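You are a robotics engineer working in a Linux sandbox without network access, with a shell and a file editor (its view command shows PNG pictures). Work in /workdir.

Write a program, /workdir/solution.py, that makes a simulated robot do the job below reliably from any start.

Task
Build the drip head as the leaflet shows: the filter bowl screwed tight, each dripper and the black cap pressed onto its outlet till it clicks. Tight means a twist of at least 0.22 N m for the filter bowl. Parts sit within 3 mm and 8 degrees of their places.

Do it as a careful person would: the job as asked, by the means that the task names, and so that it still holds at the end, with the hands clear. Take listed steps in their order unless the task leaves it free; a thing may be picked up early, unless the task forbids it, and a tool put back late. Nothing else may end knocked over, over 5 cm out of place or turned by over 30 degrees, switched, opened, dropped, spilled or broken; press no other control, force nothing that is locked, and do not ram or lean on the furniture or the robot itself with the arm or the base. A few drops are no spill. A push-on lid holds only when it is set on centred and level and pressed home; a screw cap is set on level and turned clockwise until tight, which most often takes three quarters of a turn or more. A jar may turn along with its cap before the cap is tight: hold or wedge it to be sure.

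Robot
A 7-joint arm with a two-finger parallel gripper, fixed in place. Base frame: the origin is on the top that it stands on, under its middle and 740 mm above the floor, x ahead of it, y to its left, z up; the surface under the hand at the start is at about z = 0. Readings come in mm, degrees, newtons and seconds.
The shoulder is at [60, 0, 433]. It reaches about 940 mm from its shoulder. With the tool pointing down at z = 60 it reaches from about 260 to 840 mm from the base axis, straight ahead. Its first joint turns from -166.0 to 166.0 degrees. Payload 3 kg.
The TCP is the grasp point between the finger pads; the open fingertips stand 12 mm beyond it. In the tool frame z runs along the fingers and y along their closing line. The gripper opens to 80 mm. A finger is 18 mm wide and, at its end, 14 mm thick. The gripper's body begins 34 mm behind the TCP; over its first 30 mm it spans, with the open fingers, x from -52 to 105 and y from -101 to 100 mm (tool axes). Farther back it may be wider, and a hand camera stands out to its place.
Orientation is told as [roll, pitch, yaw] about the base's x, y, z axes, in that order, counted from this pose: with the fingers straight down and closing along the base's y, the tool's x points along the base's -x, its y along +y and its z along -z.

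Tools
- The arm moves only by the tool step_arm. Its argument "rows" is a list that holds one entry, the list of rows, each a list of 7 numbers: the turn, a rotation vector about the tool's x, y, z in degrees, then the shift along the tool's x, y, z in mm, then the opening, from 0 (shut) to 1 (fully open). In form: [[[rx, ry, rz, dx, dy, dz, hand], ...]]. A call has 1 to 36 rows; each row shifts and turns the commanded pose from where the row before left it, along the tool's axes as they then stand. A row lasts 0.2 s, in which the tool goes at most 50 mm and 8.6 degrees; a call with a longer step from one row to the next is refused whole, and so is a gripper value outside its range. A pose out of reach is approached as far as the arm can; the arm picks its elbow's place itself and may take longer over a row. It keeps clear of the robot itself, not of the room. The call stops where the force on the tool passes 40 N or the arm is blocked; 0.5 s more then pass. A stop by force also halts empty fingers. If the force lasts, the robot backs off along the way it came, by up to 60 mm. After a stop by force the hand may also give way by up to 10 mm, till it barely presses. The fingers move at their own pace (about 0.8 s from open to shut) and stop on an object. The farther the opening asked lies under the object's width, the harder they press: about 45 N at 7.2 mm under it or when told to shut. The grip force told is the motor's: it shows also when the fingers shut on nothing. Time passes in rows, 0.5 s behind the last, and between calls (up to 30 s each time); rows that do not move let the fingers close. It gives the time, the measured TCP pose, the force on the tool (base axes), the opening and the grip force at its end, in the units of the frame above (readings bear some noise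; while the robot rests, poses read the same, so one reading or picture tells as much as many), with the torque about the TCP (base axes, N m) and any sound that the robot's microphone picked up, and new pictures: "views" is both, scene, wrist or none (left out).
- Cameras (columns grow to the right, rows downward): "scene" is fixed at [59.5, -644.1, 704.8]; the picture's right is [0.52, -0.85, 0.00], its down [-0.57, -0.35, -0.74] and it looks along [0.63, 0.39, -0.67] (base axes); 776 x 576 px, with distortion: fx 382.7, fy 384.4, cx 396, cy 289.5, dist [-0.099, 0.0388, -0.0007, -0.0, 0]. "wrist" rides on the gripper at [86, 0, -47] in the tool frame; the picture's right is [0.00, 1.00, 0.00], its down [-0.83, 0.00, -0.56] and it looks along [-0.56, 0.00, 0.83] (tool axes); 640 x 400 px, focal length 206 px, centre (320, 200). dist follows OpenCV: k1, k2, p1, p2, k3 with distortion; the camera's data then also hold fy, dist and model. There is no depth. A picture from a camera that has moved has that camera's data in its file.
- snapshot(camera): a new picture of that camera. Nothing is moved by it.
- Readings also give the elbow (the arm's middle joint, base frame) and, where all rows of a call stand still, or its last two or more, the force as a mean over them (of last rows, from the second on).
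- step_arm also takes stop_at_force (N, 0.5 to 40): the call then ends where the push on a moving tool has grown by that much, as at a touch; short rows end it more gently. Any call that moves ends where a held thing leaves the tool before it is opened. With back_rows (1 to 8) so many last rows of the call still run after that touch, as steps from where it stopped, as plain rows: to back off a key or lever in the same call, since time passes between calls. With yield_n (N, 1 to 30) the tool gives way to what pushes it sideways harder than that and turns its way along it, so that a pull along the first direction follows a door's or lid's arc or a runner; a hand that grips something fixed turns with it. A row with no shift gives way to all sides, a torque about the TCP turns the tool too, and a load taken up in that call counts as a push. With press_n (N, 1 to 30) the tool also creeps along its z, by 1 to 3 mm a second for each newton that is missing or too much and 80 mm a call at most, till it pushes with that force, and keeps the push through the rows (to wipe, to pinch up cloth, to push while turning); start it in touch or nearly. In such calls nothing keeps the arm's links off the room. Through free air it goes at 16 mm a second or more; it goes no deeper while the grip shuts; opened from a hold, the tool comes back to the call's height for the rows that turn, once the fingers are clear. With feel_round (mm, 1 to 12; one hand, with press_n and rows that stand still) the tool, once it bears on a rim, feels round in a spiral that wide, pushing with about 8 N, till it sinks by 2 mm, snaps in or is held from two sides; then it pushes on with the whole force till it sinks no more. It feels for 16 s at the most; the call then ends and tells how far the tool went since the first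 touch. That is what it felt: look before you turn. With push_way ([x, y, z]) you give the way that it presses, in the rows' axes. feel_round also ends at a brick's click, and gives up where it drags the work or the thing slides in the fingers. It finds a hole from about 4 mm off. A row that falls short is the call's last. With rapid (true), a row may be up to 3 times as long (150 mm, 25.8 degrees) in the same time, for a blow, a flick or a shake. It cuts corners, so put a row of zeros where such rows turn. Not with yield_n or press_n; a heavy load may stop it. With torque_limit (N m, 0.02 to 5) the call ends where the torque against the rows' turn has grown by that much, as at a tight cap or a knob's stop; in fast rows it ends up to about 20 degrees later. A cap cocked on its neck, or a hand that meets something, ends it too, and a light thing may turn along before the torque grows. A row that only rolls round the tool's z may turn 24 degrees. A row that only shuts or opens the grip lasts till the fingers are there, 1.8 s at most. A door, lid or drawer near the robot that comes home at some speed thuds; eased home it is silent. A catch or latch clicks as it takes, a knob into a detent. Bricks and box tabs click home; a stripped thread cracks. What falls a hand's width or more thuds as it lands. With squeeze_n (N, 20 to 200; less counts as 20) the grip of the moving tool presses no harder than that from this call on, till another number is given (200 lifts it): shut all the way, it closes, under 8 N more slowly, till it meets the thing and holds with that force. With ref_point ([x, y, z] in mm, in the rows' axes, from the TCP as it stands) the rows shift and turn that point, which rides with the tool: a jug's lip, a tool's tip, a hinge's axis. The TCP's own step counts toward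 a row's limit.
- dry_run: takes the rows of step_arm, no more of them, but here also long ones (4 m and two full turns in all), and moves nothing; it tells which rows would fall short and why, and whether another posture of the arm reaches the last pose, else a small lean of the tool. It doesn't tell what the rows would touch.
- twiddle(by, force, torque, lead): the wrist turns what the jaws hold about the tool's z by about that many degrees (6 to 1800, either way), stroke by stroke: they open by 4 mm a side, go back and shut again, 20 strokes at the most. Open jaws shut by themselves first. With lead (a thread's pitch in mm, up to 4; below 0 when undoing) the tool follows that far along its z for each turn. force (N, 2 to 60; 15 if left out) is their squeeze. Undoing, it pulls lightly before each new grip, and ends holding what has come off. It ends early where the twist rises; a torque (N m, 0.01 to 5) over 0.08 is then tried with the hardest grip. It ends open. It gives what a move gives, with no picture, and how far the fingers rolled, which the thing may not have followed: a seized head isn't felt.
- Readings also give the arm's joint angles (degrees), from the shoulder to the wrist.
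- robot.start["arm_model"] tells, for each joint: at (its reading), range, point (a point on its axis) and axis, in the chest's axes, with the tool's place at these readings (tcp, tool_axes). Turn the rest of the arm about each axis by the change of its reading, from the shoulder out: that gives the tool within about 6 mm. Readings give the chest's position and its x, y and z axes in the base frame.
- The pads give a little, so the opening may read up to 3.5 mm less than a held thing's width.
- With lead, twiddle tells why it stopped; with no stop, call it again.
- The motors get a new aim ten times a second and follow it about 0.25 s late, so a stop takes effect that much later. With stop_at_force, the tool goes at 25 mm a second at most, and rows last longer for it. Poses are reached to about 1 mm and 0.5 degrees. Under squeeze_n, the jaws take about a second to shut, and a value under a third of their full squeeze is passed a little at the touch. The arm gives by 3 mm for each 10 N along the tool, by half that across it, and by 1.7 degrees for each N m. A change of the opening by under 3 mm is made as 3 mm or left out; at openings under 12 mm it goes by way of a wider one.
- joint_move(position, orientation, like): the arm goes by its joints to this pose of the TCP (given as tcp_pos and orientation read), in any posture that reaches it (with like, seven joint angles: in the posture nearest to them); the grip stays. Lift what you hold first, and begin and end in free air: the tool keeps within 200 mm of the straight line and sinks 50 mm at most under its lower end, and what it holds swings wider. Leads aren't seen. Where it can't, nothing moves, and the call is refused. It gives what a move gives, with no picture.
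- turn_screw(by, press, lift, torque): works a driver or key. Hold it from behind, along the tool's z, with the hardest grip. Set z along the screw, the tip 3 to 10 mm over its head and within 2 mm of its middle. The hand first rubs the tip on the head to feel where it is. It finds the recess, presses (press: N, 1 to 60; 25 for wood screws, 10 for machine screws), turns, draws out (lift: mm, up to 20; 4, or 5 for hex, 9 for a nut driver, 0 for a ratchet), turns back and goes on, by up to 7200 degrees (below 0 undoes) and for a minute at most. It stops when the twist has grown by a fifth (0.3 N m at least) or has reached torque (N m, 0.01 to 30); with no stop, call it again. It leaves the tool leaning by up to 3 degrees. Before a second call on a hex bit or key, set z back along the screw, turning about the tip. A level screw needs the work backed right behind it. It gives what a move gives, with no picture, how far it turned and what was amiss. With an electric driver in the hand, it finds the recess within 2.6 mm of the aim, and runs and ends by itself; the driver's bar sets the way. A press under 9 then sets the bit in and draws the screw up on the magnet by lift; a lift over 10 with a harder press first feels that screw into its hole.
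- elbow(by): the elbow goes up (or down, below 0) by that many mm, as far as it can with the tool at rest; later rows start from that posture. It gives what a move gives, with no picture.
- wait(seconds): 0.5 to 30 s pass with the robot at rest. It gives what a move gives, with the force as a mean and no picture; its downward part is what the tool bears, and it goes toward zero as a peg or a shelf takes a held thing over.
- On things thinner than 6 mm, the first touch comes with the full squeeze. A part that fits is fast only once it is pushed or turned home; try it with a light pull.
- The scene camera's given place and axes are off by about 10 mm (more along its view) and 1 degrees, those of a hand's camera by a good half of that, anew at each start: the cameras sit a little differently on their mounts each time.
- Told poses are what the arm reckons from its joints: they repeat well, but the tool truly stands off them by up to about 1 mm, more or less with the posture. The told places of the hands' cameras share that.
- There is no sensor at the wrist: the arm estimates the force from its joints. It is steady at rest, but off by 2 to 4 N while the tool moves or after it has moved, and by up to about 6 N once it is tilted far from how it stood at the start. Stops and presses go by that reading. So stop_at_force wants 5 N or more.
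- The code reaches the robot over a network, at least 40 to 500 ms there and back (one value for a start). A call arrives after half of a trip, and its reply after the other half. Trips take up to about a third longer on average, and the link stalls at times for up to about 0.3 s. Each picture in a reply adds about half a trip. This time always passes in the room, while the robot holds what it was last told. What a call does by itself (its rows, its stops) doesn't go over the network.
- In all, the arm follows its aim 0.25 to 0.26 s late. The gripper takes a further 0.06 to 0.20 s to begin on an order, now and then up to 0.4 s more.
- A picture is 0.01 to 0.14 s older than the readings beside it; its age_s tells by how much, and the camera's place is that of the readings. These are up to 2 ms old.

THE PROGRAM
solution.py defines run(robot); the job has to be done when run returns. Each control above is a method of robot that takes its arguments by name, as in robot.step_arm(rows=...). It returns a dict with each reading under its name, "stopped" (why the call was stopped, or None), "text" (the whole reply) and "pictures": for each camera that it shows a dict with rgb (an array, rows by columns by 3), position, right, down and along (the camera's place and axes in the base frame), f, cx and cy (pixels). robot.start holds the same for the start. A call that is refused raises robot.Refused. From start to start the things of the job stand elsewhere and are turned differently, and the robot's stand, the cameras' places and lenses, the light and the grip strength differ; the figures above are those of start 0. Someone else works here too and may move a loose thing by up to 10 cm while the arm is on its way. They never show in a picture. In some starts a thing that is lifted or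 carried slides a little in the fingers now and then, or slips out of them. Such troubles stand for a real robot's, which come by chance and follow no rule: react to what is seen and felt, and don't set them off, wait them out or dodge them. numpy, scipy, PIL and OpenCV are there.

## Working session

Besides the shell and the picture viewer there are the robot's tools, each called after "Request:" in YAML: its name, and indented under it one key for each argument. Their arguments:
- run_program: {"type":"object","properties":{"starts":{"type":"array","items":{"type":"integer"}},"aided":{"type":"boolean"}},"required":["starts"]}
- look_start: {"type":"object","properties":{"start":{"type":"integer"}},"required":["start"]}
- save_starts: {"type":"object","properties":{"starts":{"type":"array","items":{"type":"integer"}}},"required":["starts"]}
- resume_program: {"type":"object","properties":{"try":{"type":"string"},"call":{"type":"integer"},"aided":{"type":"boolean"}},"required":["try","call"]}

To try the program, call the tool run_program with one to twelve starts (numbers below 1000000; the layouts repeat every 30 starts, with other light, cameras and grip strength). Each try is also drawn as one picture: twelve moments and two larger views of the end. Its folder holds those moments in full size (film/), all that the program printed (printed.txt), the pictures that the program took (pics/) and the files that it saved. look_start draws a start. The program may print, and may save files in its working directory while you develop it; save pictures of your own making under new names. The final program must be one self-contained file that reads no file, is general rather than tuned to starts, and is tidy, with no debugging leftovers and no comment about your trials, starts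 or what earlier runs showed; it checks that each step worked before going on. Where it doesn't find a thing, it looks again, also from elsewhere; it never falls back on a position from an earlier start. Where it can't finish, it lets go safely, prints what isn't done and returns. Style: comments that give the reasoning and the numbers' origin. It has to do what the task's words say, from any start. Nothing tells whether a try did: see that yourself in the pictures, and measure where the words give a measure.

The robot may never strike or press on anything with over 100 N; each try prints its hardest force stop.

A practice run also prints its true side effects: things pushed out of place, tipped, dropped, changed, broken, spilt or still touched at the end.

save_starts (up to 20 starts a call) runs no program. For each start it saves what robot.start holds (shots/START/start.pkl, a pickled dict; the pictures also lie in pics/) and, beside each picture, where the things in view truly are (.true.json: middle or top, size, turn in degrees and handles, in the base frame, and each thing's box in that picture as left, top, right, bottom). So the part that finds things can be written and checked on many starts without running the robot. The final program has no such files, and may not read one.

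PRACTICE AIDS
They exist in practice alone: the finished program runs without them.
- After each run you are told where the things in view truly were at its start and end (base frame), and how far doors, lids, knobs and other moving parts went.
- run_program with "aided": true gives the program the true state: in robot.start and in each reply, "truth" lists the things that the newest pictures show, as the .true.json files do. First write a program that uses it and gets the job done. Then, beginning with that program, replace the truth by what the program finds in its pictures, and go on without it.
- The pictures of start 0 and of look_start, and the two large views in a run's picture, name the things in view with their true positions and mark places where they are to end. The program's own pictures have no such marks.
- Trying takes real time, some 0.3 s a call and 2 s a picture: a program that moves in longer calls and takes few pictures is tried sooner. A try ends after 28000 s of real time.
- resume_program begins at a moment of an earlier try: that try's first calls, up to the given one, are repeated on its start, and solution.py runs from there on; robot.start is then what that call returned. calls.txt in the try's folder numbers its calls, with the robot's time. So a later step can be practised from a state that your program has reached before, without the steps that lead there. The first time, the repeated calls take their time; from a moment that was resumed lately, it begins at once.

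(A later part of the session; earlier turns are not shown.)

```bash
cd /workdir; wc -l src/*.py dev/*.py | tail -50; cat dev/e9.py
```

```text
     4 dev/build.py
    33 dev/col.py
    21 dev/common.py
    10 dev/crop.py
    55 dev/dbg.py
    19 dev/e1.py
    18 dev/e2.py
    12 dev/e3.py
     8 dev/e4.py
    22 dev/e5.py
    14 dev/e6.py
    14 dev/e7.py
    11 dev/e8.py
    17 dev/e9.py
     6 dev/ed.py
    94 dev/fitdims.py
     8 dev/full.py
    52 dev/kin.py
    15 dev/lg.py
    24 dev/load.py
    19 dev/mont.py
    11 dev/pics.py
    11 dev/res.py
    23 dev/set.py
    48 dev/sim.py
     1 dev/st.py
     6 dev/state.py
    15 dev/t1.py
    12 dev/t10.py
    21 dev/t11.py
     6 dev/t12.py
    10 dev/t13.py
     8 dev/t14.py
    42 dev/t15.py
     9 dev/t16.py
    21 dev/t17.py
     8 dev/t18.py
    16 dev/t19.py
    27 dev/t2.py
    11 dev/t3.py
    26 dev/t4.py
    11 dev/t5.py
     9 dev/t6.py
    19 dev/t7.py
     9 dev/t8.py
    19 dev/t9.py
    13 dev/tab.py
     7 dev/tr.py
    16 dev/up.py
  2786 total
def run(robot):
    spy=Spy(robot); job=restore(spy); arm=job.arm; m=job.bench.manifold
    def tell(tag):
        o=spy.snapshot(camera='wrist'); g=[t for t in o['truth'] if 'gasket' in t['name']]
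        print(len(spy.log)-1,tag,[((np.array(t['centre'])-[*arm.pose[:2],0]).round(0).tolist(),t['tilt'],t['size']) for t in g],round(arm.pose[2]-FINGERTIP,1),arm.gap,arm.reply['grasp_force'],arm.reply['ft_force'][2])
    try:
        part=job.locate('gasket'); yaw=wrap(m.yaw)
        g=np.array([*part.middle[:2],12+7,yaw,0]); arm.grip(66.); job.travel(raised(g,30)); arm.move(g); tell('open')
        for w in (55.5,54.5,53.,50.):
            arm.grip(w); tell('grip %s'%w); arm.lift(15); arm.run([[0,0,0,20,0,0],[0,0,0,-20,0,0],STILL,STILL]); tell('lifted'); arm.move(raised(g,.5)); arm.grip(66.)
        arm.move(g); arm.grip(54.5); job.held=in_tool(part,arm.pose); job.bench.loose.remove(part); arm.lift(20)
        fr=job.align([0,0,NECK_TOP+3],yaw); tell('aligned')
        for i in range(5):
            arm.feel(raised(arm.pose,-3.5),8.,1.); tell('down')
        arm.grip(64.); job.held=None; arm.lift(25); tell('released')
    except Exception: print(traceback.format_exc()[-500:])
    spy.save()
```

```bash
cd /workdir; cat src/a_head.py src/f_arm.py src/g_job.py
```

```text
"""Builds the drip head shown on its leaflet, with the hand camera as the only eye.

1. Find the manifold from above, and calibrate the hand camera on it from several sides.
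2. Read from the leaflet which colour goes on which outlet.
3. Fit gasket, screen, bowl and the six outlet parts in the leaflet's order. A part that lies on its
   side is first stood up on a free spot: taken with the hand tilted one way, set down tilted the other.

Every grasp, set-down and path is chosen among many candidates by checking a model of the whole arm
against a model of the bench. Lengths are in mm, angles in degrees, forces in N. The sizes of the
things were measured by fitting their outlines in calibrated pictures, those of the hand by touch.
"""
import itertools
from dataclasses import dataclass

import cv2
import numpy as np
from scipy import ndimage
from scipy.spatial.transform import Rotation

UP = np.array([0.0, 0.0, 1.0])

# The manifold in its own frame: origin on the bench under the neck, x along the outlets, y to the leaflet.
PLATE = ((-65, -35, 0), (295, 35, 6))
BAR = ((0, -15, 0), (286, 15, 36))
INLET = ((-62, -9, 6), (-30, 9, 31))
BOLTS = [(x, y) for x in (-55, 285) for y in (-25, 25)]
DECK = 36.0                                     # top of the bar and of the shoulder round the neck
SHOULDER_R = 31.0
NECK_R, NECK_BORE, NECK_TOP = 22.0, 16.6, 49.5
PITCH = 3.0                                     # of the neck's thread
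PEG_R, PEG_TOP = 8.4, 48.0
OUTLETS = 75.0 + 38.0 * np.arange(6)
BARB_R, BARB_TOP = 3.4, 47.3
SIGN_BOARD = ((135, 308, 0), (900, 350, 405))   # stands on the same bench, behind the leaflets
LABEL_Y, LABEL_Z, LABEL_HALF = -25.7, 6.5, 8.0

# A leaflet is a sheet that leans back on a card stand.
SHEET_HALF, SHEET_LENGTH, SHEET_LEAN, STAND_DEPTH = 210.0, 304.0, 30.0, 193.0

# A part is a stack of cylinders (radius, from, to), counted from the face that meets the manifold.
DRIPPER = ((10.0, 0.0, 20.0), (2.9, 20.0, 29.0))
SHAPES = {
    "gasket": ((28.0, 0.0, 4.0),),
    "screen": ((13.0, 0.0, 62.0),),
    "bowl": ((27.8, 0.0, 24.0), (25.0, 24.0, 66.0), (22.5, 66.0, 70.0)),
    "black": ((10.0, 0.0, 20.0),),
    "blue": DRIPPER, "red": DRIPPER, "yellow": DRIPPER, "green": DRIPPER,
}
KIT = {"bowl": 1, "gasket": 1, "blue": 1, "green": 1, "red": 2, "yellow": 1, "screen": 1, "black": 1}
GASKET_BORE, SCREEN_BORE = 23.0, 9.0
REST_TOP = 10.0                                 # the gasket waits on two wooden rails this high,
RAILS = [((-35, y - 4, 0), (35, y + 4, REST_TOP - 1)) for y in (-18, 18)] + [((-5, -14, 0), (5, 14, 5))]

# Hue (middle, half width) and least saturation. The wood has hue 37 and saturation 0.3 to 0.45.
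WOOD = (1.16, 1.02, 0.82)                       # its red, green and blue when the paper is white
COLOURS = {
    "red": (1, 14, 0.50), "gasket": (19, 11, 0.55), "yellow": (49, 9, 0.60),
    "green": (125, 35, 0.30), "bowl": (182, 20, 0.35), "blue": (224, 18, 0.45),
}

# The hand camera's nominal place and axes (right, down, along) in the tool frame.
CAMERA_PLACE = np.array([86.3, 0.0, -46.7])
CAMERA_AXES = np.array([[0, 1, 0], [-0.827, 0, -0.5622], [-0.5622, 0, 0.827]]).T
FINGERTIP = 12.5


class Trouble(Exception):
    """A step did not work out; the caller looks again and tries anew."""


# ---------------------------------------------------------------------------------------------- geometry

def unit(v):
    return v / (np.linalg.norm(v, axis=-1, keepdims=True) + 1e-12)


def wrap(angle):
    return (angle + 180.0) % 360.0 - 180.0


def heading(angle):
    a = np.radians(angle)
    return np.stack([np.cos(a), np.sin(a), np.zeros_like(a)], axis=-1)


def bearing(v):
    return np.degrees(np.arctan2(v[..., 1], v[..., 0]))


def grid(*ranges):
    return np.array(list(itertools.product(*ranges)), float).reshape(-1, len(ranges))


def tool_axes(pose):
    """Axes of poses [x, y, z, yaw, tilt]. The camera looks towards `yaw`; `tilt` turns the hand about
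    the fingers' closing line, and above 0 it raises the camera and leans the wrist towards `yaw`."""
    pose = np.asarray(pose, float)
    ahead, tilt = heading(pose[..., 3]), np.radians(pose[..., 4])[..., None]
    x = -ahead * np.cos(tilt) + UP * np.sin(tilt)
    z = -ahead * np.sin(tilt) - UP * np.cos(tilt)
    return np.stack([x, np.cross(z, x), z], axis=-1)


def pose_of(tcp, axes):
    return np.array([*tcp, wrap(bearing(axes[:, 1]) - 90), np.degrees(np.arcsin(axes[2, 0]))])


def pose_change(start, goal):
    change = goal - start
    change[..., 3] = wrap(change[..., 3])
    return change


def raised(pose, by):
    return pose + np.array([0, 0, by, 0, 0])


class Frame:
    """A level frame on the bench."""

    def __init__(self, x, y, yaw, z=0.0):
        self.origin, self.yaw = np.array([x, y, z], float), float(yaw)
        self.axes = np.column_stack([heading(self.yaw), heading(self.yaw + 90.0), UP])

    def to_base(self, points):
        return np.asarray(points, float) @ self.axes.T + self.origin

    def to_local(self, points):
        return (points - self.origin) @ self.axes


@dataclass(eq=False)
class Part:
    kind: str
    foot: np.ndarray        # middle of the face that meets the manifold
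    axis: np.ndarray        # points up once the part is fitted
    match: float = 1.0      # how well the picture agreed with the shape, 0 to 1
    clarity: float = 0.0    # how well that picture could tell, 0 to 1

    @property
    def shape(self):
        return SHAPES[self.kind]

    @property
    def middle(self):
        return self.foot + self.axis * self.grip_length / 2

    @property
    def grip_length(self):
        """Length of the thick stretch, without a dripper's nozzle."""
        return max(top for radius, _, top in self.shape if radius > 5)

    @property
    def upright(self):
        return self.axis[2] > 0.95

    def rims(self, count=20):
        """Points round both ends of each cylinder."""
        ring = circle(self.axis, count)
        return [np.vstack([self.foot + self.axis * h + ring * radius for h in ends])
                for radius, *ends in self.shape]


def circle(axis, count):
    first = unit(np.cross(axis, [0.6, 0.64, 0.48]))
    a = np.arange(count)[:, None] * 2 * np.pi / count
    return np.cos(a) * first + np.sin(a) * np.cross(axis, first)


def box_corners(low, high):
    return grid(*zip(low, high))


def finger_blocks(gap):
    """Corners of each finger's tip and of its slanting shank, in the tool frame."""
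    tip = box_corners((-9, 0, -9), (9, 14, FINGERTIP))
    shank = np.vstack([grid((-9, 9), (4, 16), (-9,)), grid((-10.5, 10.5), (0, 27), (-42,))])
    return [(block + [0, gap / 2, 0]) * [1, side, 1] for side in (-1, 1) for block in (tip, shank)]


def sheet_points(leaflet, across, up):
    """Points of a leaflet's face. Its frame has x along the sheet's foot and y to the back."""
    lean = np.radians(SHEET_LEAN)
    across, up = np.broadcast_arrays(np.asarray(across, float), np.asarray(up, float))
    return leaflet.to_base(np.stack([across, up * np.sin(lean), 2 + up * np.cos(lean)], axis=-1))


# ------------------------------------------------------------------------------------------------ motion

STILL = [0.0] * 6
GIVE = 0.3      # mm that the arm gives for each newton along the tool


class Arm:
    """Moves the tool through poses [x, y, z, yaw, tilt]. Only short moves go by rows: in long turns the elbow
    would drift where it likes."""

    def __init__(self, robot):
        self.robot = robot
        self.opening, self.snaps = 80.0, 0
        self.note(robot.start)

    def note(self, reply):
        self.reply = reply
        self.axes = Rotation.from_euler("xyz", reply["orientation"], degrees=True).as_matrix() * [-1, 1, -1]
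        self.pose, self.joints = pose_of(reply["tcp_pos"], self.axes), np.array(reply["joint angles"], float)
        self.gap = reply["finger_gap"]
        self.snaps += "snap" in reply["text"].partition("heard:")[2]
        return reply

    def rows(self, goal, step):
        """Rows of at most `step` mm and 7 degrees."""
        change = pose_change(self.pose, goal)
        count = int(max(np.linalg.norm(change[:3]) / step, abs(change[3:]).sum() / 7)) + 1
        axes = [self.axes, *tool_axes(np.linspace(self.pose, self.pose + change, count + 1)[1:])]
        return [[*Rotation.from_matrix(before.T @ after).as_rotvec(degrees=True), *(change[:3] / count @ before)]
                for before, after in zip(axes, axes[1:])]

    def run(self, rows, **options):
        rows = [[float(value) for value in (*row, self.opening / 80)] for row in rows]
        for start in range(0, len(rows), 36):
            if self.note(self.robot.step_arm(rows=[rows[start:start + 36]], **options))["stopped"]:
                break
        return self.reply

    def move(self, goal):
        """A move through free air; anything that cuts it short is trouble. The arm lags by 0.25 s."""
        self.run(self.rows(goal, 40.0) + [STILL] * 2)
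        self.check_arrival(goal[:3])

    def follow(self, route):
        for joints, tcp, axes in zip(route, *link_frames(route)[-1]):
            orientation = Rotation.from_matrix(axes * [-1, 1, -1]).as_euler("xyz", degrees=True)
            try:
                self.note(self.robot.joint_move(position=tcp.tolist(), orientation=orientation.tolist(), like=joints.tolist()))
            except self.robot.Refused as refusal:
                raise Trouble("a move was refused") from refusal
            self.check_arrival(tcp)

    def check_arrival(self, tcp):
        if self.reply["stopped"] or np.linalg.norm(self.pose[:3] - tcp) > 10:
            raise Trouble(f"a move ended early: {self.reply['stopped']}")

    def lift(self, by):
        """Straight up, from a touch or a press."""
        self.run(self.rows(raised(self.pose, by), 25.0) + [STILL])

    def settle(self, goal, within=0.6):
        """Each move misses by a few tenths of a millimetre at random; shifts again till it is close."""
        for _ in range(5):
            if np.linalg.norm(goal[:3] - self.pose[:3]) < within:
                break
            self.run([[0, 0, 0, *((goal[:3] - self.pose[:3]) @ self.axes * 0.8)], STILL])

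    def feel(self, goal, force, step=5.0):
        """Moves slowly towards `goal`; tells whether something stopped it."""
        return bool(self.run(self.rows(goal, step), stop_at_force=force)["stopped"])

    def push(self, height, force, twist=0.0):
        """Pushes down, wriggling by `twist`, till the TCP bears with `force` at or above `height`. The arm's
        give is the spring: unlike a force control, it does not lunge when the thing yields."""
        count = int((self.pose[2] - height + force * GIVE) / 0.8) + 1
        turns = np.diff(twist * np.sin(np.arange(count + 1) * np.pi / 4))
        self.run([[0, 0, turn, *(-0.8 * self.axes[2])] for turn in turns] + [STILL] * 2, stop_at_force=force)

    def seek_hole(self):
        self.run([STILL] * 2, press_n=8.0, push_way=list(-self.axes[2]), feel_round=3.0)

    def screw(self, angle, step, torque):
        """Rolls clockwise along the bowl's thread, bearing on it with about 2 N; tells whether the twist ended it."""
        count = max(round(abs(angle) / step), 1)
        rows = [[0, 0, 0, 0, 0, 2 * GIVE]] + [[0, 0, angle / count, 0, 0, angle / count / 360 * PITCH]] * count
        return bool(self.run(rows + [STILL], torque_limit=torque)["stopped"])

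    def grip(self, opening, **options):
        self.opening = float(np.clip(opening, 0, 80))
        self.run([STILL], **options)


# ----------------------------------------------------------------------------------------------- the job

class Job:
    SAFE_HEIGHT = 450.0     # over the leaflets and the sign board

    def __init__(self, robot):
        self.robot, self.arm, self.lens = robot, Arm(robot), Lens()
        self.bench = self.order = self.held = None
        self.last_seen = {}

    def view(self):
        return View(self.robot.snapshot(camera="wrist")["pictures"]["wrist"], self.arm.gap, self.lens)

    def look(self):
        view = self.view()
        self.bench.observe(view)
        self.bench.carve([view])
        return view

    def travel(self, goal):
        held = None if self.held is None else part_spheres(self.held)
        self.arm.follow(find_route(self.bench, self.arm.joints, goal, max(self.arm.gap, self.arm.opening), held))

    # --- getting to know the bench

    def view_from_above(self, place, yaw):
        poses = poses_at([*place[:2], self.SAFE_HEIGHT], yaw + np.array([0, -20, 20, -40]), (15,))
        joints = next(postures(poses, (0,)))
        for goal in joints[slack(joints) > 5][:1]:
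            self.arm.follow(joint_line(self.arm.joints, goal, 200.0))
        return self.view()

    def find_bench(self):
        """Sweeps along the bench, looking down and back, till the manifold and its leaflet are found."""
        self.arm.move(raised(self.arm.pose, max(self.SAFE_HEIGHT - self.arm.pose[2], 0)))
        for radius, angle in itertools.product((660, 560, 740), (30, 0, 60, -30, 90)):
            views = [self.view_from_above(heading(float(angle)) * radius, angle + 180.0)]
            manifold, agreed = find_manifold(views[0])
            if agreed < 120:
                continue
            for x, turn in ((110, 90), (300, 60), (0, 60)):
                views.append(self.view_from_above(manifold.to_base([x, -50, 0]), manifold.yaw + turn))
                again, agreed = find_manifold(views[-1])
                if x == 110 and agreed > 200:
                    views, manifold = views[1:], again
                manifold, agreed = fit_manifold(views, manifold, (6, 4, 3, 2), True)
            for view in views:
                view.develop()
            leaflets = find_leaflets(views, manifold)
            if agreed > 170 * len(views) and leaflets:
                self.lens.gains = paper_gains(views[0], leaflets[0])
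                self.bench = Bench(manifold, leaflets)
                return views
        raise Trouble("the manifold and its leaflet were not found")

    def survey(self):
        """Views from all round tell the camera's mount apart from the manifold's place."""
        views, bench = self.find_bench(), self.bench
        stations = ((115, -45, 225, 90, -30), (270, -70, 170, 90, 10), (20, -70, 170, 90, 10), (110, -30, 140, 0, 10),
                    (40, -30, 130, -90, 25), (220, -30, 130, -90, 25), (120, -40, 150, -160, 10))
        for x, y, z, turn, tilt in stations:
            pose = np.array([*bench.manifold.to_base([x, y, z]), bench.manifold.yaw + turn, tilt])
            options = np.array([pose + [*(bench.manifold.axes[:, 1] * -back + UP * up), swing, 0]
                                for back, up, swing in itertools.product((0, 40), (0, 40, 100), (0, 25, -25, 50))])
            costs = effort(pose, options) / 10 + penalty(bench.room(options, 80.0) - 10)
            if np.isfinite(costs.min()):
                self.travel(options[costs.argmin()])
                views.append(self.view())
                bench.manifold, _ = fit_manifold(views, bench.manifold, (4, 2), True)
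        bench.manifold, _ = fit_manifold(views, bench.manifold, (2, 1.5), True)
        for view in views:
            view.develop()
        bench.leaflets = [fit_leaflet(views, leaflet, (4, 2))[0] for leaflet in bench.leaflets]
        bench.find_outline(views)
        for view in views:
            bench.observe(view)
        bench.carve(views)
        self.order = self.read_order(views)

    def read_order(self, views):
        """The drawings are small, so only a close view from the front is trusted with their colours."""
        leaflet = self.bench.leaflets[0]
        panels = sheet_points(leaflet, -100.0, 78.0)
        for across, back in ((-100, 230), (-60, 200), (-130, 260), (-100, 300)):
            for view in sorted(views, key=lambda view: -pixels_per_mm(view, panels)):
                order = read_leaflet(view, leaflet) if pixels_per_mm(view, panels) > 0.6 else None
                if order and all(order.count(kind) == KIT[kind] for kind in order):
                    return order
            place = leaflet.to_base([across, -back + 86, 180])
            poses = poses_at(place, leaflet.yaw + np.array([90, 75, 105]), (-30, -15))
            self.travel(poses[penalty(self.bench.room(poses, self.arm.gap)).argmin()])
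            views = [self.view()]
        raise Trouble("the leaflet could not be read")

    # --- handling one part

    def locate(self, kind):
        """A loose part of that kind, as seen just now from close above. While none is known, the bench is
        searched: first where a part was last seen or lost, then from one end to the other."""
        tried = []
        sweep = self.bench.manifold.to_base([(120, -130, 0), (-110, -170, 0), (340, -150, 0),
                                             (110, 40, 0), (-110, 0, 0), (330, 30, 0)])
        sweep = itertools.cycle(([self.last_seen[kind]] if kind in self.last_seen else []) + list(sweep))
        for _ in range(16):
            known = [part for part in self.bench.loose if part.kind == kind]
            if known:
                point, distance = max(known, key=trust).middle, 170.0
                self.last_seen[kind] = point
            else:
                point, distance = next(sweep) * [1, 1, 0], 240.0
            self.travel(find_lookout(self.bench, self.arm.pose, point, self.arm.gap, distance, tried))
            view = self.look()
            tried.append(view.place)
            for part in self.bench.loose:
                if (part.kind == kind and part.match > 0.65 and trust_in(view, part) > 0.75
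                        and in_sight(view, part, view.fingers())):
                    return part
        raise Trouble(f"the {kind} part was not found")

    def pick(self, part, move):
        self.arm.grip(move.gap)
        self.travel(raised(move.grasp, 45))
        view = self.view()
        hidden = view.fingers() | self.bench.backdrop(view)
        now, _ = refine(view, part, shifted_on_bench, [2, 2, 5], hidden)
        match, _ = agreement(view, now, view.likeness(part.kind), np.float32(~hidden))
        self.note("hover", fmt(part), fmt(now), round(match, 2))
        if match < 0.5:
            self.bench.observe(view)
            raise Trouble(f"the {part.kind} part has moved")
        grasp = move.grasp + [*(now.middle - part.middle), 0, 0]
        self.arm.move(raised(grasp, 22))
        touched = self.arm.feel(grasp, 10.0, 4.0)
        if self.arm.pose[2] > grasp[2] + 3:
            raise Trouble(f"the hand met something over the {part.kind} part")
        if part.kind == "gasket" and not touched:
            self.arm.settle(grasp, 0.45)
        self.arm.grip(3.5 if part.kind == "gasket" else 0.0, squeeze_n=20.0 if part.kind in ("screen", "gasket") else 45.0)
        if not self.holds(part.kind) or self.arm.gap > width(part.kind) + (3 if move.square else 15):
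            self.arm.grip(move.gap)
            raise Trouble(f"the {part.kind} part is not in the grip")
        self.bench.loose.remove(part)
        self.held = in_tool(now, self.arm.pose)
        self.arm.lift(20)
        self.check_grip()

    def holds(self, kind):
        return self.arm.gap > max(width(kind) - 5, 1.5) and self.arm.reply["grasp_force"] > 3

    def check_grip(self):
        if not self.holds(self.held.kind):
            raise Trouble(f"the {self.held.kind} part slipped out")

    def release(self, lift=50.0):
        self.check_grip()
        part, self.held = in_base(self.held, self.arm.pose), None
        self.last_seen[part.kind] = part.middle
        self.arm.grip(max(self.arm.gap, width(part.kind)) + 10)
        self.arm.lift(lift)
        return part

    def put(self, pose):
        self.travel(raised(pose, 20))
        self.view()
        self.arm.move(raised(pose, 8))
        self.arm.feel(raised(pose, -0.5), 7.0, 1.5)
        part = self.release()
        axis = UP if part.axis[2] > 0.7 else lying_axis(part.kind, bearing(part.axis))
        self.bench.loose.append(resting(part.kind, part.middle, axis))

    def recover(self):
        """After trouble: back up from whatever was touched, and set down what is still held."""
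        self.arm.lift(40)
        if self.held is not None:
            part = in_base(self.held, self.arm.pose)
            self.last_seen[part.kind] = part.middle
            if self.holds(part.kind):
                put, _ = plan_put(self.bench, part, self.arm.pose, [(self.arm.pose[4], 0.0)],
                                  *free_spots(self.bench, part))
                if put is None:
                    raise Trouble("no room to set the part down")
                self.put(put)
            self.held = None
        self.arm.grip(max(self.arm.opening, 20.0))

    # --- fitting the parts

    def pose_for(self, foot, yaw):
        """The pose with that yaw in which the held part stands upright with its foot there."""
        tilt = np.degrees(np.arctan2(self.held.axis[0], -self.held.axis[2]))
        pose = np.array([0, 0, 0, yaw, tilt])
        pose[:3] = foot - in_base(self.held, pose).foot
        return pose

    def look_at_hold(self):
        """Fits the held part in a picture: it may have turned or slid between the pads."""
        self.check_grip()
        view = self.view()

        def moved(part, values):
            turn = Rotation.from_rotvec(view.tool_axes @ values[3:], degrees=True)
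            return Part(part.kind, view.tcp + turn.apply(part.foot - view.tcp) + view.tool_axes @ values[:3],
                        turn.apply(part.axis))

        spread = [1.5, 0.5, 1.0, 2, 3, 6] if self.held.kind == "gasket" else [0.5, 0.1, 0.7, 0.1, 1.5, 0.1]
        part, share = refine(view, in_base(self.held, self.arm.pose), moved, spread, view.fingers(2), (6, 4, 2, 1.5))
        self.note("hold", self.held.foot.round(1), self.held.axis.round(3), "->", in_tool(part, self.arm.pose).foot.round(1), in_tool(part, self.arm.pose).axis.round(3), round(share, 2))
        self.held = in_tool(part, self.arm.pose)
        return view

    def align(self, seat, yaw):
        """Brings the held part's foot to `seat`, a point in the manifold's frame. Part and manifold are fitted
        in the same picture, so the errors of camera and arm cancel."""
        self.travel(self.pose_for(self.bench.manifold.to_base(seat) + UP * 8, yaw))
        for _ in range(4):
            view = self.look_at_hold()
            part = in_base(self.held, self.arm.pose)
            solids = [solid.corners() for other in self.bench.loose + self.bench.fitted for solid in part_solids(other)]
            frame, agreed = fit_manifold([view], self.bench.manifold, (3, 2), False, view.paint(solids + part.rims(), 2))
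            goal = self.pose_for(frame.to_base(seat), yaw)
            self.note("align", (frame.origin - self.bench.manifold.origin).round(1), agreed, (goal - self.arm.pose).round(1))
            if effort(self.arm.pose, goal) < 4:
                goal[3:] = self.arm.pose[3:]
                goal[:3] += frame.to_base(seat) - in_base(self.held, goal).foot
                self.arm.settle(goal, 0.45)
                self.robot.mark(self, "hover_%s_%d" % (self.held.kind, seat[0]))
                return frame
            self.arm.move(goal)
        raise Trouble("the part does not stay put in the grip")

    def foot_height(self):
        return in_base(self.held, self.arm.pose).foot[2]

    def seat_gasket(self, seat, yaw):
        """The inner finger cannot follow the ring down the neck, so the ring is let go at its top. It may stick
        aslant, and the open fingers work it down, from two directions."""
        frame = self.align([0, 0, NECK_TOP + 3], yaw)
        self.arm.feel(raised(self.arm.pose, -6), 5.0, 1.0)
        self.view()
        self.release(25)
        self.view()
        opening = 2 * NECK_R + 5
        self.arm.grip(opening)
        poses = poses_at(frame.to_base([0, 0, DECK + 4 + FINGERTIP]), all_yaws(), (0,))
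        costs = penalty(np.maximum(self.bench.room(poses, opening), [PLENTY, 0, 0, 0]))
        flat = 0
        for turn in (0, 90, 0, 90, 45, 135):
            askew = abs(wrap(2 * (poses[:, 3] - yaw - turn))) / 2
            pose = raised(poses[np.argmin(costs + askew + effort(self.arm.pose, poses) / 20)], 16)
            self.travel(pose)
            self.arm.settle(pose)
            self.arm.push(DECK + 4 + FINGERTIP, 24.0, twist=5.0)
            height = self.arm.pose[2] - FINGERTIP - DECK
            self.arm.lift(26)
            self.note("gasket height", round(height, 1))
            self.view()
            flat = flat + 1 if 2 < height < 5.2 else 0
            if flat == 2:
                return
            if height < 2:
                break
        raise Trouble("the gasket does not lie flat round the neck")

    def seat_screen(self, seat, yaw):
        self.align([0, 0, NECK_TOP + 4], yaw)
        self.arm.feel(raised(self.arm.pose, DECK - NECK_TOP - 7), 6.0, 1.5)
        self.note("screen foot", round(self.foot_height(), 1))
        if self.foot_height() > DECK + 5:
            self.arm.seek_hole()
        if self.foot_height() > DECK + 5:
            raise Trouble("the screen does not go onto its peg")
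        self.release(45)

    def seat_bowl(self, seat, _):
        """Sets the bowl on over the screen and screws it down in strokes."""
        first, stroke = stroke_range(self.bench, self.bench.manifold.to_base(seat) + UP * grip_height("bowl"))
        self.align([0, 0, DECK + SHAPES["screen"][0][2] + 6], first)
        self.arm.feel(raised(self.arm.pose, NECK_TOP + 6 - self.foot_height()), 10.0, 5.0)
        self.arm.feel(raised(self.arm.pose, -12), 6.0, 1.5)
        self.note("bowl foot", round(self.foot_height(), 1))
        self.check_grip()
        if self.foot_height() > NECK_TOP + 8:
            raise Trouble("the bowl does not go over the screen")
        start, turned, snug = raised(self.arm.pose, -6), 0.0, False
        self.held = None
        while True:
            before = self.arm.pose[3]
            self.arm.grip(0.0, squeeze_n=40.0 if snug else 25.0)
            stopped = self.arm.screw(24.0, 0.8, 0.42) if snug else self.arm.screw(stroke, 10.0, 0.3)
            turned += wrap(before - self.arm.pose[3])
            self.note("turned", round(turned), stopped, self.arm.reply["ft_torque"][2], self.arm.pose[2])
            tight, snug = snug and stopped, not snug and (stopped or turned > 1200)
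            self.arm.grip(width("bowl") + 10)
            if tight:
                break
            if turned > 2200:
                raise Trouble("the bowl does not get tight")
            self.arm.move(start)
        self.arm.lift(40)
        self.arm.grip(20.0)
        self.arm.feel(raised(self.arm.pose, -25), 6.0, 1.5)
        self.note("bowl top", self.arm.pose[2] - FINGERTIP)
        self.arm.lift(20)

    def seat_outlet(self, seat, yaw):
        self.align([*seat[:2], BARB_TOP + 4], yaw)
        self.arm.snaps = 0
        self.arm.feel(raised(self.arm.pose, -12), 6.0, 1.2)
        self.note("outlet touch", round(self.foot_height(), 1))
        if self.foot_height() > BARB_TOP - 2:
            self.arm.seek_hole()
        self.arm.push(self.arm.pose[2] - self.foot_height() + DECK - 2, 25.0)
        self.note("outlet foot", round(self.foot_height(), 1), self.arm.snaps)
        if not self.arm.snaps:
            raise Trouble(f"the {self.held.kind} part did not click")
        self.release(40)

    def fit(self, kind, seat):
        """Takes a part to its seat, a point in the manifold's frame, by way of the bench where it has to."""
        seating = {"gasket": self.seat_gasket, "screen": self.seat_screen, "bowl": self.seat_bowl}
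        place, shifts, troubles = self.bench.manifold.to_base(seat), 0, []
        for _ in range(14):
            try:
                part = self.locate(kind)
                move = plan_move(self.bench, self.arm.pose, part, place, shifts)
                self.note("PLAN", fmt(part), ps(move.grasp), move.gap, ps(move.put), round(move.cost), move.mounts)
                self.pick(part, move)
                if move.mounts:
                    seating.get(kind, self.seat_outlet)(seat, move.put[3])
                    self.bench.fitted.append(Part(kind, place, UP))
                    return
                shifts += move.put[4] == move.grasp[4]
                self.put(move.put)
            except Trouble as trouble:
                self.note("TROUBLE", trouble)
                print("T:", str(trouble)[:90])
                troubles.append(str(trouble))
                self.recover()
                if troubles.count(troubles[-1]) > 2:
                    break
        raise Trouble(troubles[-1] if troubles else f"the {kind} part could not be stood up")

    def build(self):
        self.survey()
        self.note(*[fmt(p) for p in self.bench.loose])
        steps = [("gasket", (0, 0, DECK)), ("screen", (0, 0, DECK)), ("bowl", (0, 0, DECK + 4))]
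        for kind, seat in steps + [(kind, (x, 0, DECK)) for kind, x in zip(self.order, OUTLETS)]:
            self.robot.mark(self, "step%d" % len(self.bench.fitted))
            self.fit(kind, np.array(seat, float))

    def note(self, *words):
        self.robot.say(*words)
```

Request:
resume_program:
  try: "035_start13"
  call: 31
  aided: true

```text
start 13: the program ran to its end; ended at 101 s after 44 calls; force stops 0; side effects: none; picture: runs/036_start13/film.png
truly, at the start (base frame, mm): filter screen middle [597.0, 418.0, 31.0], turned -85.0 degrees; rubber gasket middle [592.0, 514.0, 12.0], turned 137.0 degrees; filter bowl middle [508.0, 447.0, 27.0], turned 42.0 degrees; blue dripper middle [396.0, 585.0, 10.0], turned -76.0 degrees; red dripper middle [436.0, 673.0, 10.0], turned -117.0 degrees; blanking cap middle [170.0, 562.0, 10.0], turned 79.0 degrees; yellow dripper middle [322.0, 634.0, 10.0], turned 56.0 degrees; red dripper middle [282.0, 780.0, 10.0], turned -176.0 degrees; green dripper middle [553.0, 593.0, 10.0], turned 120.0 degrees
truly, at the end (base frame, mm): filter screen middle [597.0, 418.0, 31.0], turned -85.0 degrees; rubber gasket middle [579.0, 500.0, 12.0], turned 142.0 degrees; filter bowl middle [506.0, 449.0, 27.0], turned 106.0 degrees; blue dripper middle [396.0, 585.0, 10.0], turned -76.0 degrees; red dripper middle [436.0, 673.0, 10.0], turned -117.0 degrees; blanking cap middle [170.0, 562.0, 10.0], turned 79.0 degrees; yellow dripper middle [322.0, 634.0, 10.0], turned 56.0 degrees; red dripper middle [282.0, 780.0, 10.0], turned -176.0 degrees; green dripper middle [553.0, 593.0, 10.0], turned 120.0 degrees; leaflet middle [129.0, 384.0, 133.0], turned 128.0 degrees; long axle sleeve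 middle [136.0, 847.0, 19.0], turned 137.0 degrees
1 open [([0.0, 0.0, 12.0], 0, [56.0, 56.0, 4.0])] 7.0 66.1 0.2 0.4
2 grip 55.5 [([0.0, 0.0, 12.0], 0, [56.0, 56.0, 4.0])] 7.1 56.0 0.0 0.6
3 lifted [([0.0, 0.0, 27.0], 0, [56.0, 56.0, 4.0])] 22.0 56.0 0.1 -0.1
4 grip 54.5 [([0.0, -1.0, 12.0], 0, [56.0, 56.0, 4.0])] 7.1 54.3 0.4 0.8
5 lifted [([-2.0, -3.0, 12.0], 0, [56.0, 56.0, 4.0])] 22.0 54.3 0.1 -0.8
6 grip 53.0 [([-12.0, -12.0, 14.0], 24, [56.0, 56.0, 4.0])] 7.0 53.2 0.0 -0.9
7 lifted [([-12.0, -11.0, 12.0], 0, [56.0, 56.0, 4.0])] 22.1 53.2 0.1 0.2
8 grip 50.0 [([-13.0, -14.0, 13.0], 22, [56.0, 56.0, 4.0])] 6.9 50.1 0.1 0.5
9 lifted [([-13.0, -13.0, 12.0], 0, [56.0, 56.0, 4.0])] 22.0 50.1 0.0 0.8
Traceback (most recent call last):
  File "solution.py", line 1899, in run
    fr=job.align([0,0,NECK_TOP+3],yaw); tell('aligned')
  File "solution.py", line 1689, in align
    view = self.look_at_hold()
  File "solution.py", line 1670, in look_at_hold
    self.check_grip()
    ~~~~~~~~~~~~~~~^^
  File "solution.py", line 1625, in check_grip
    raise Trouble(f"the {self.held.kind} part slipped out")
<run_path>.Trouble: the gasket part slipped out
```

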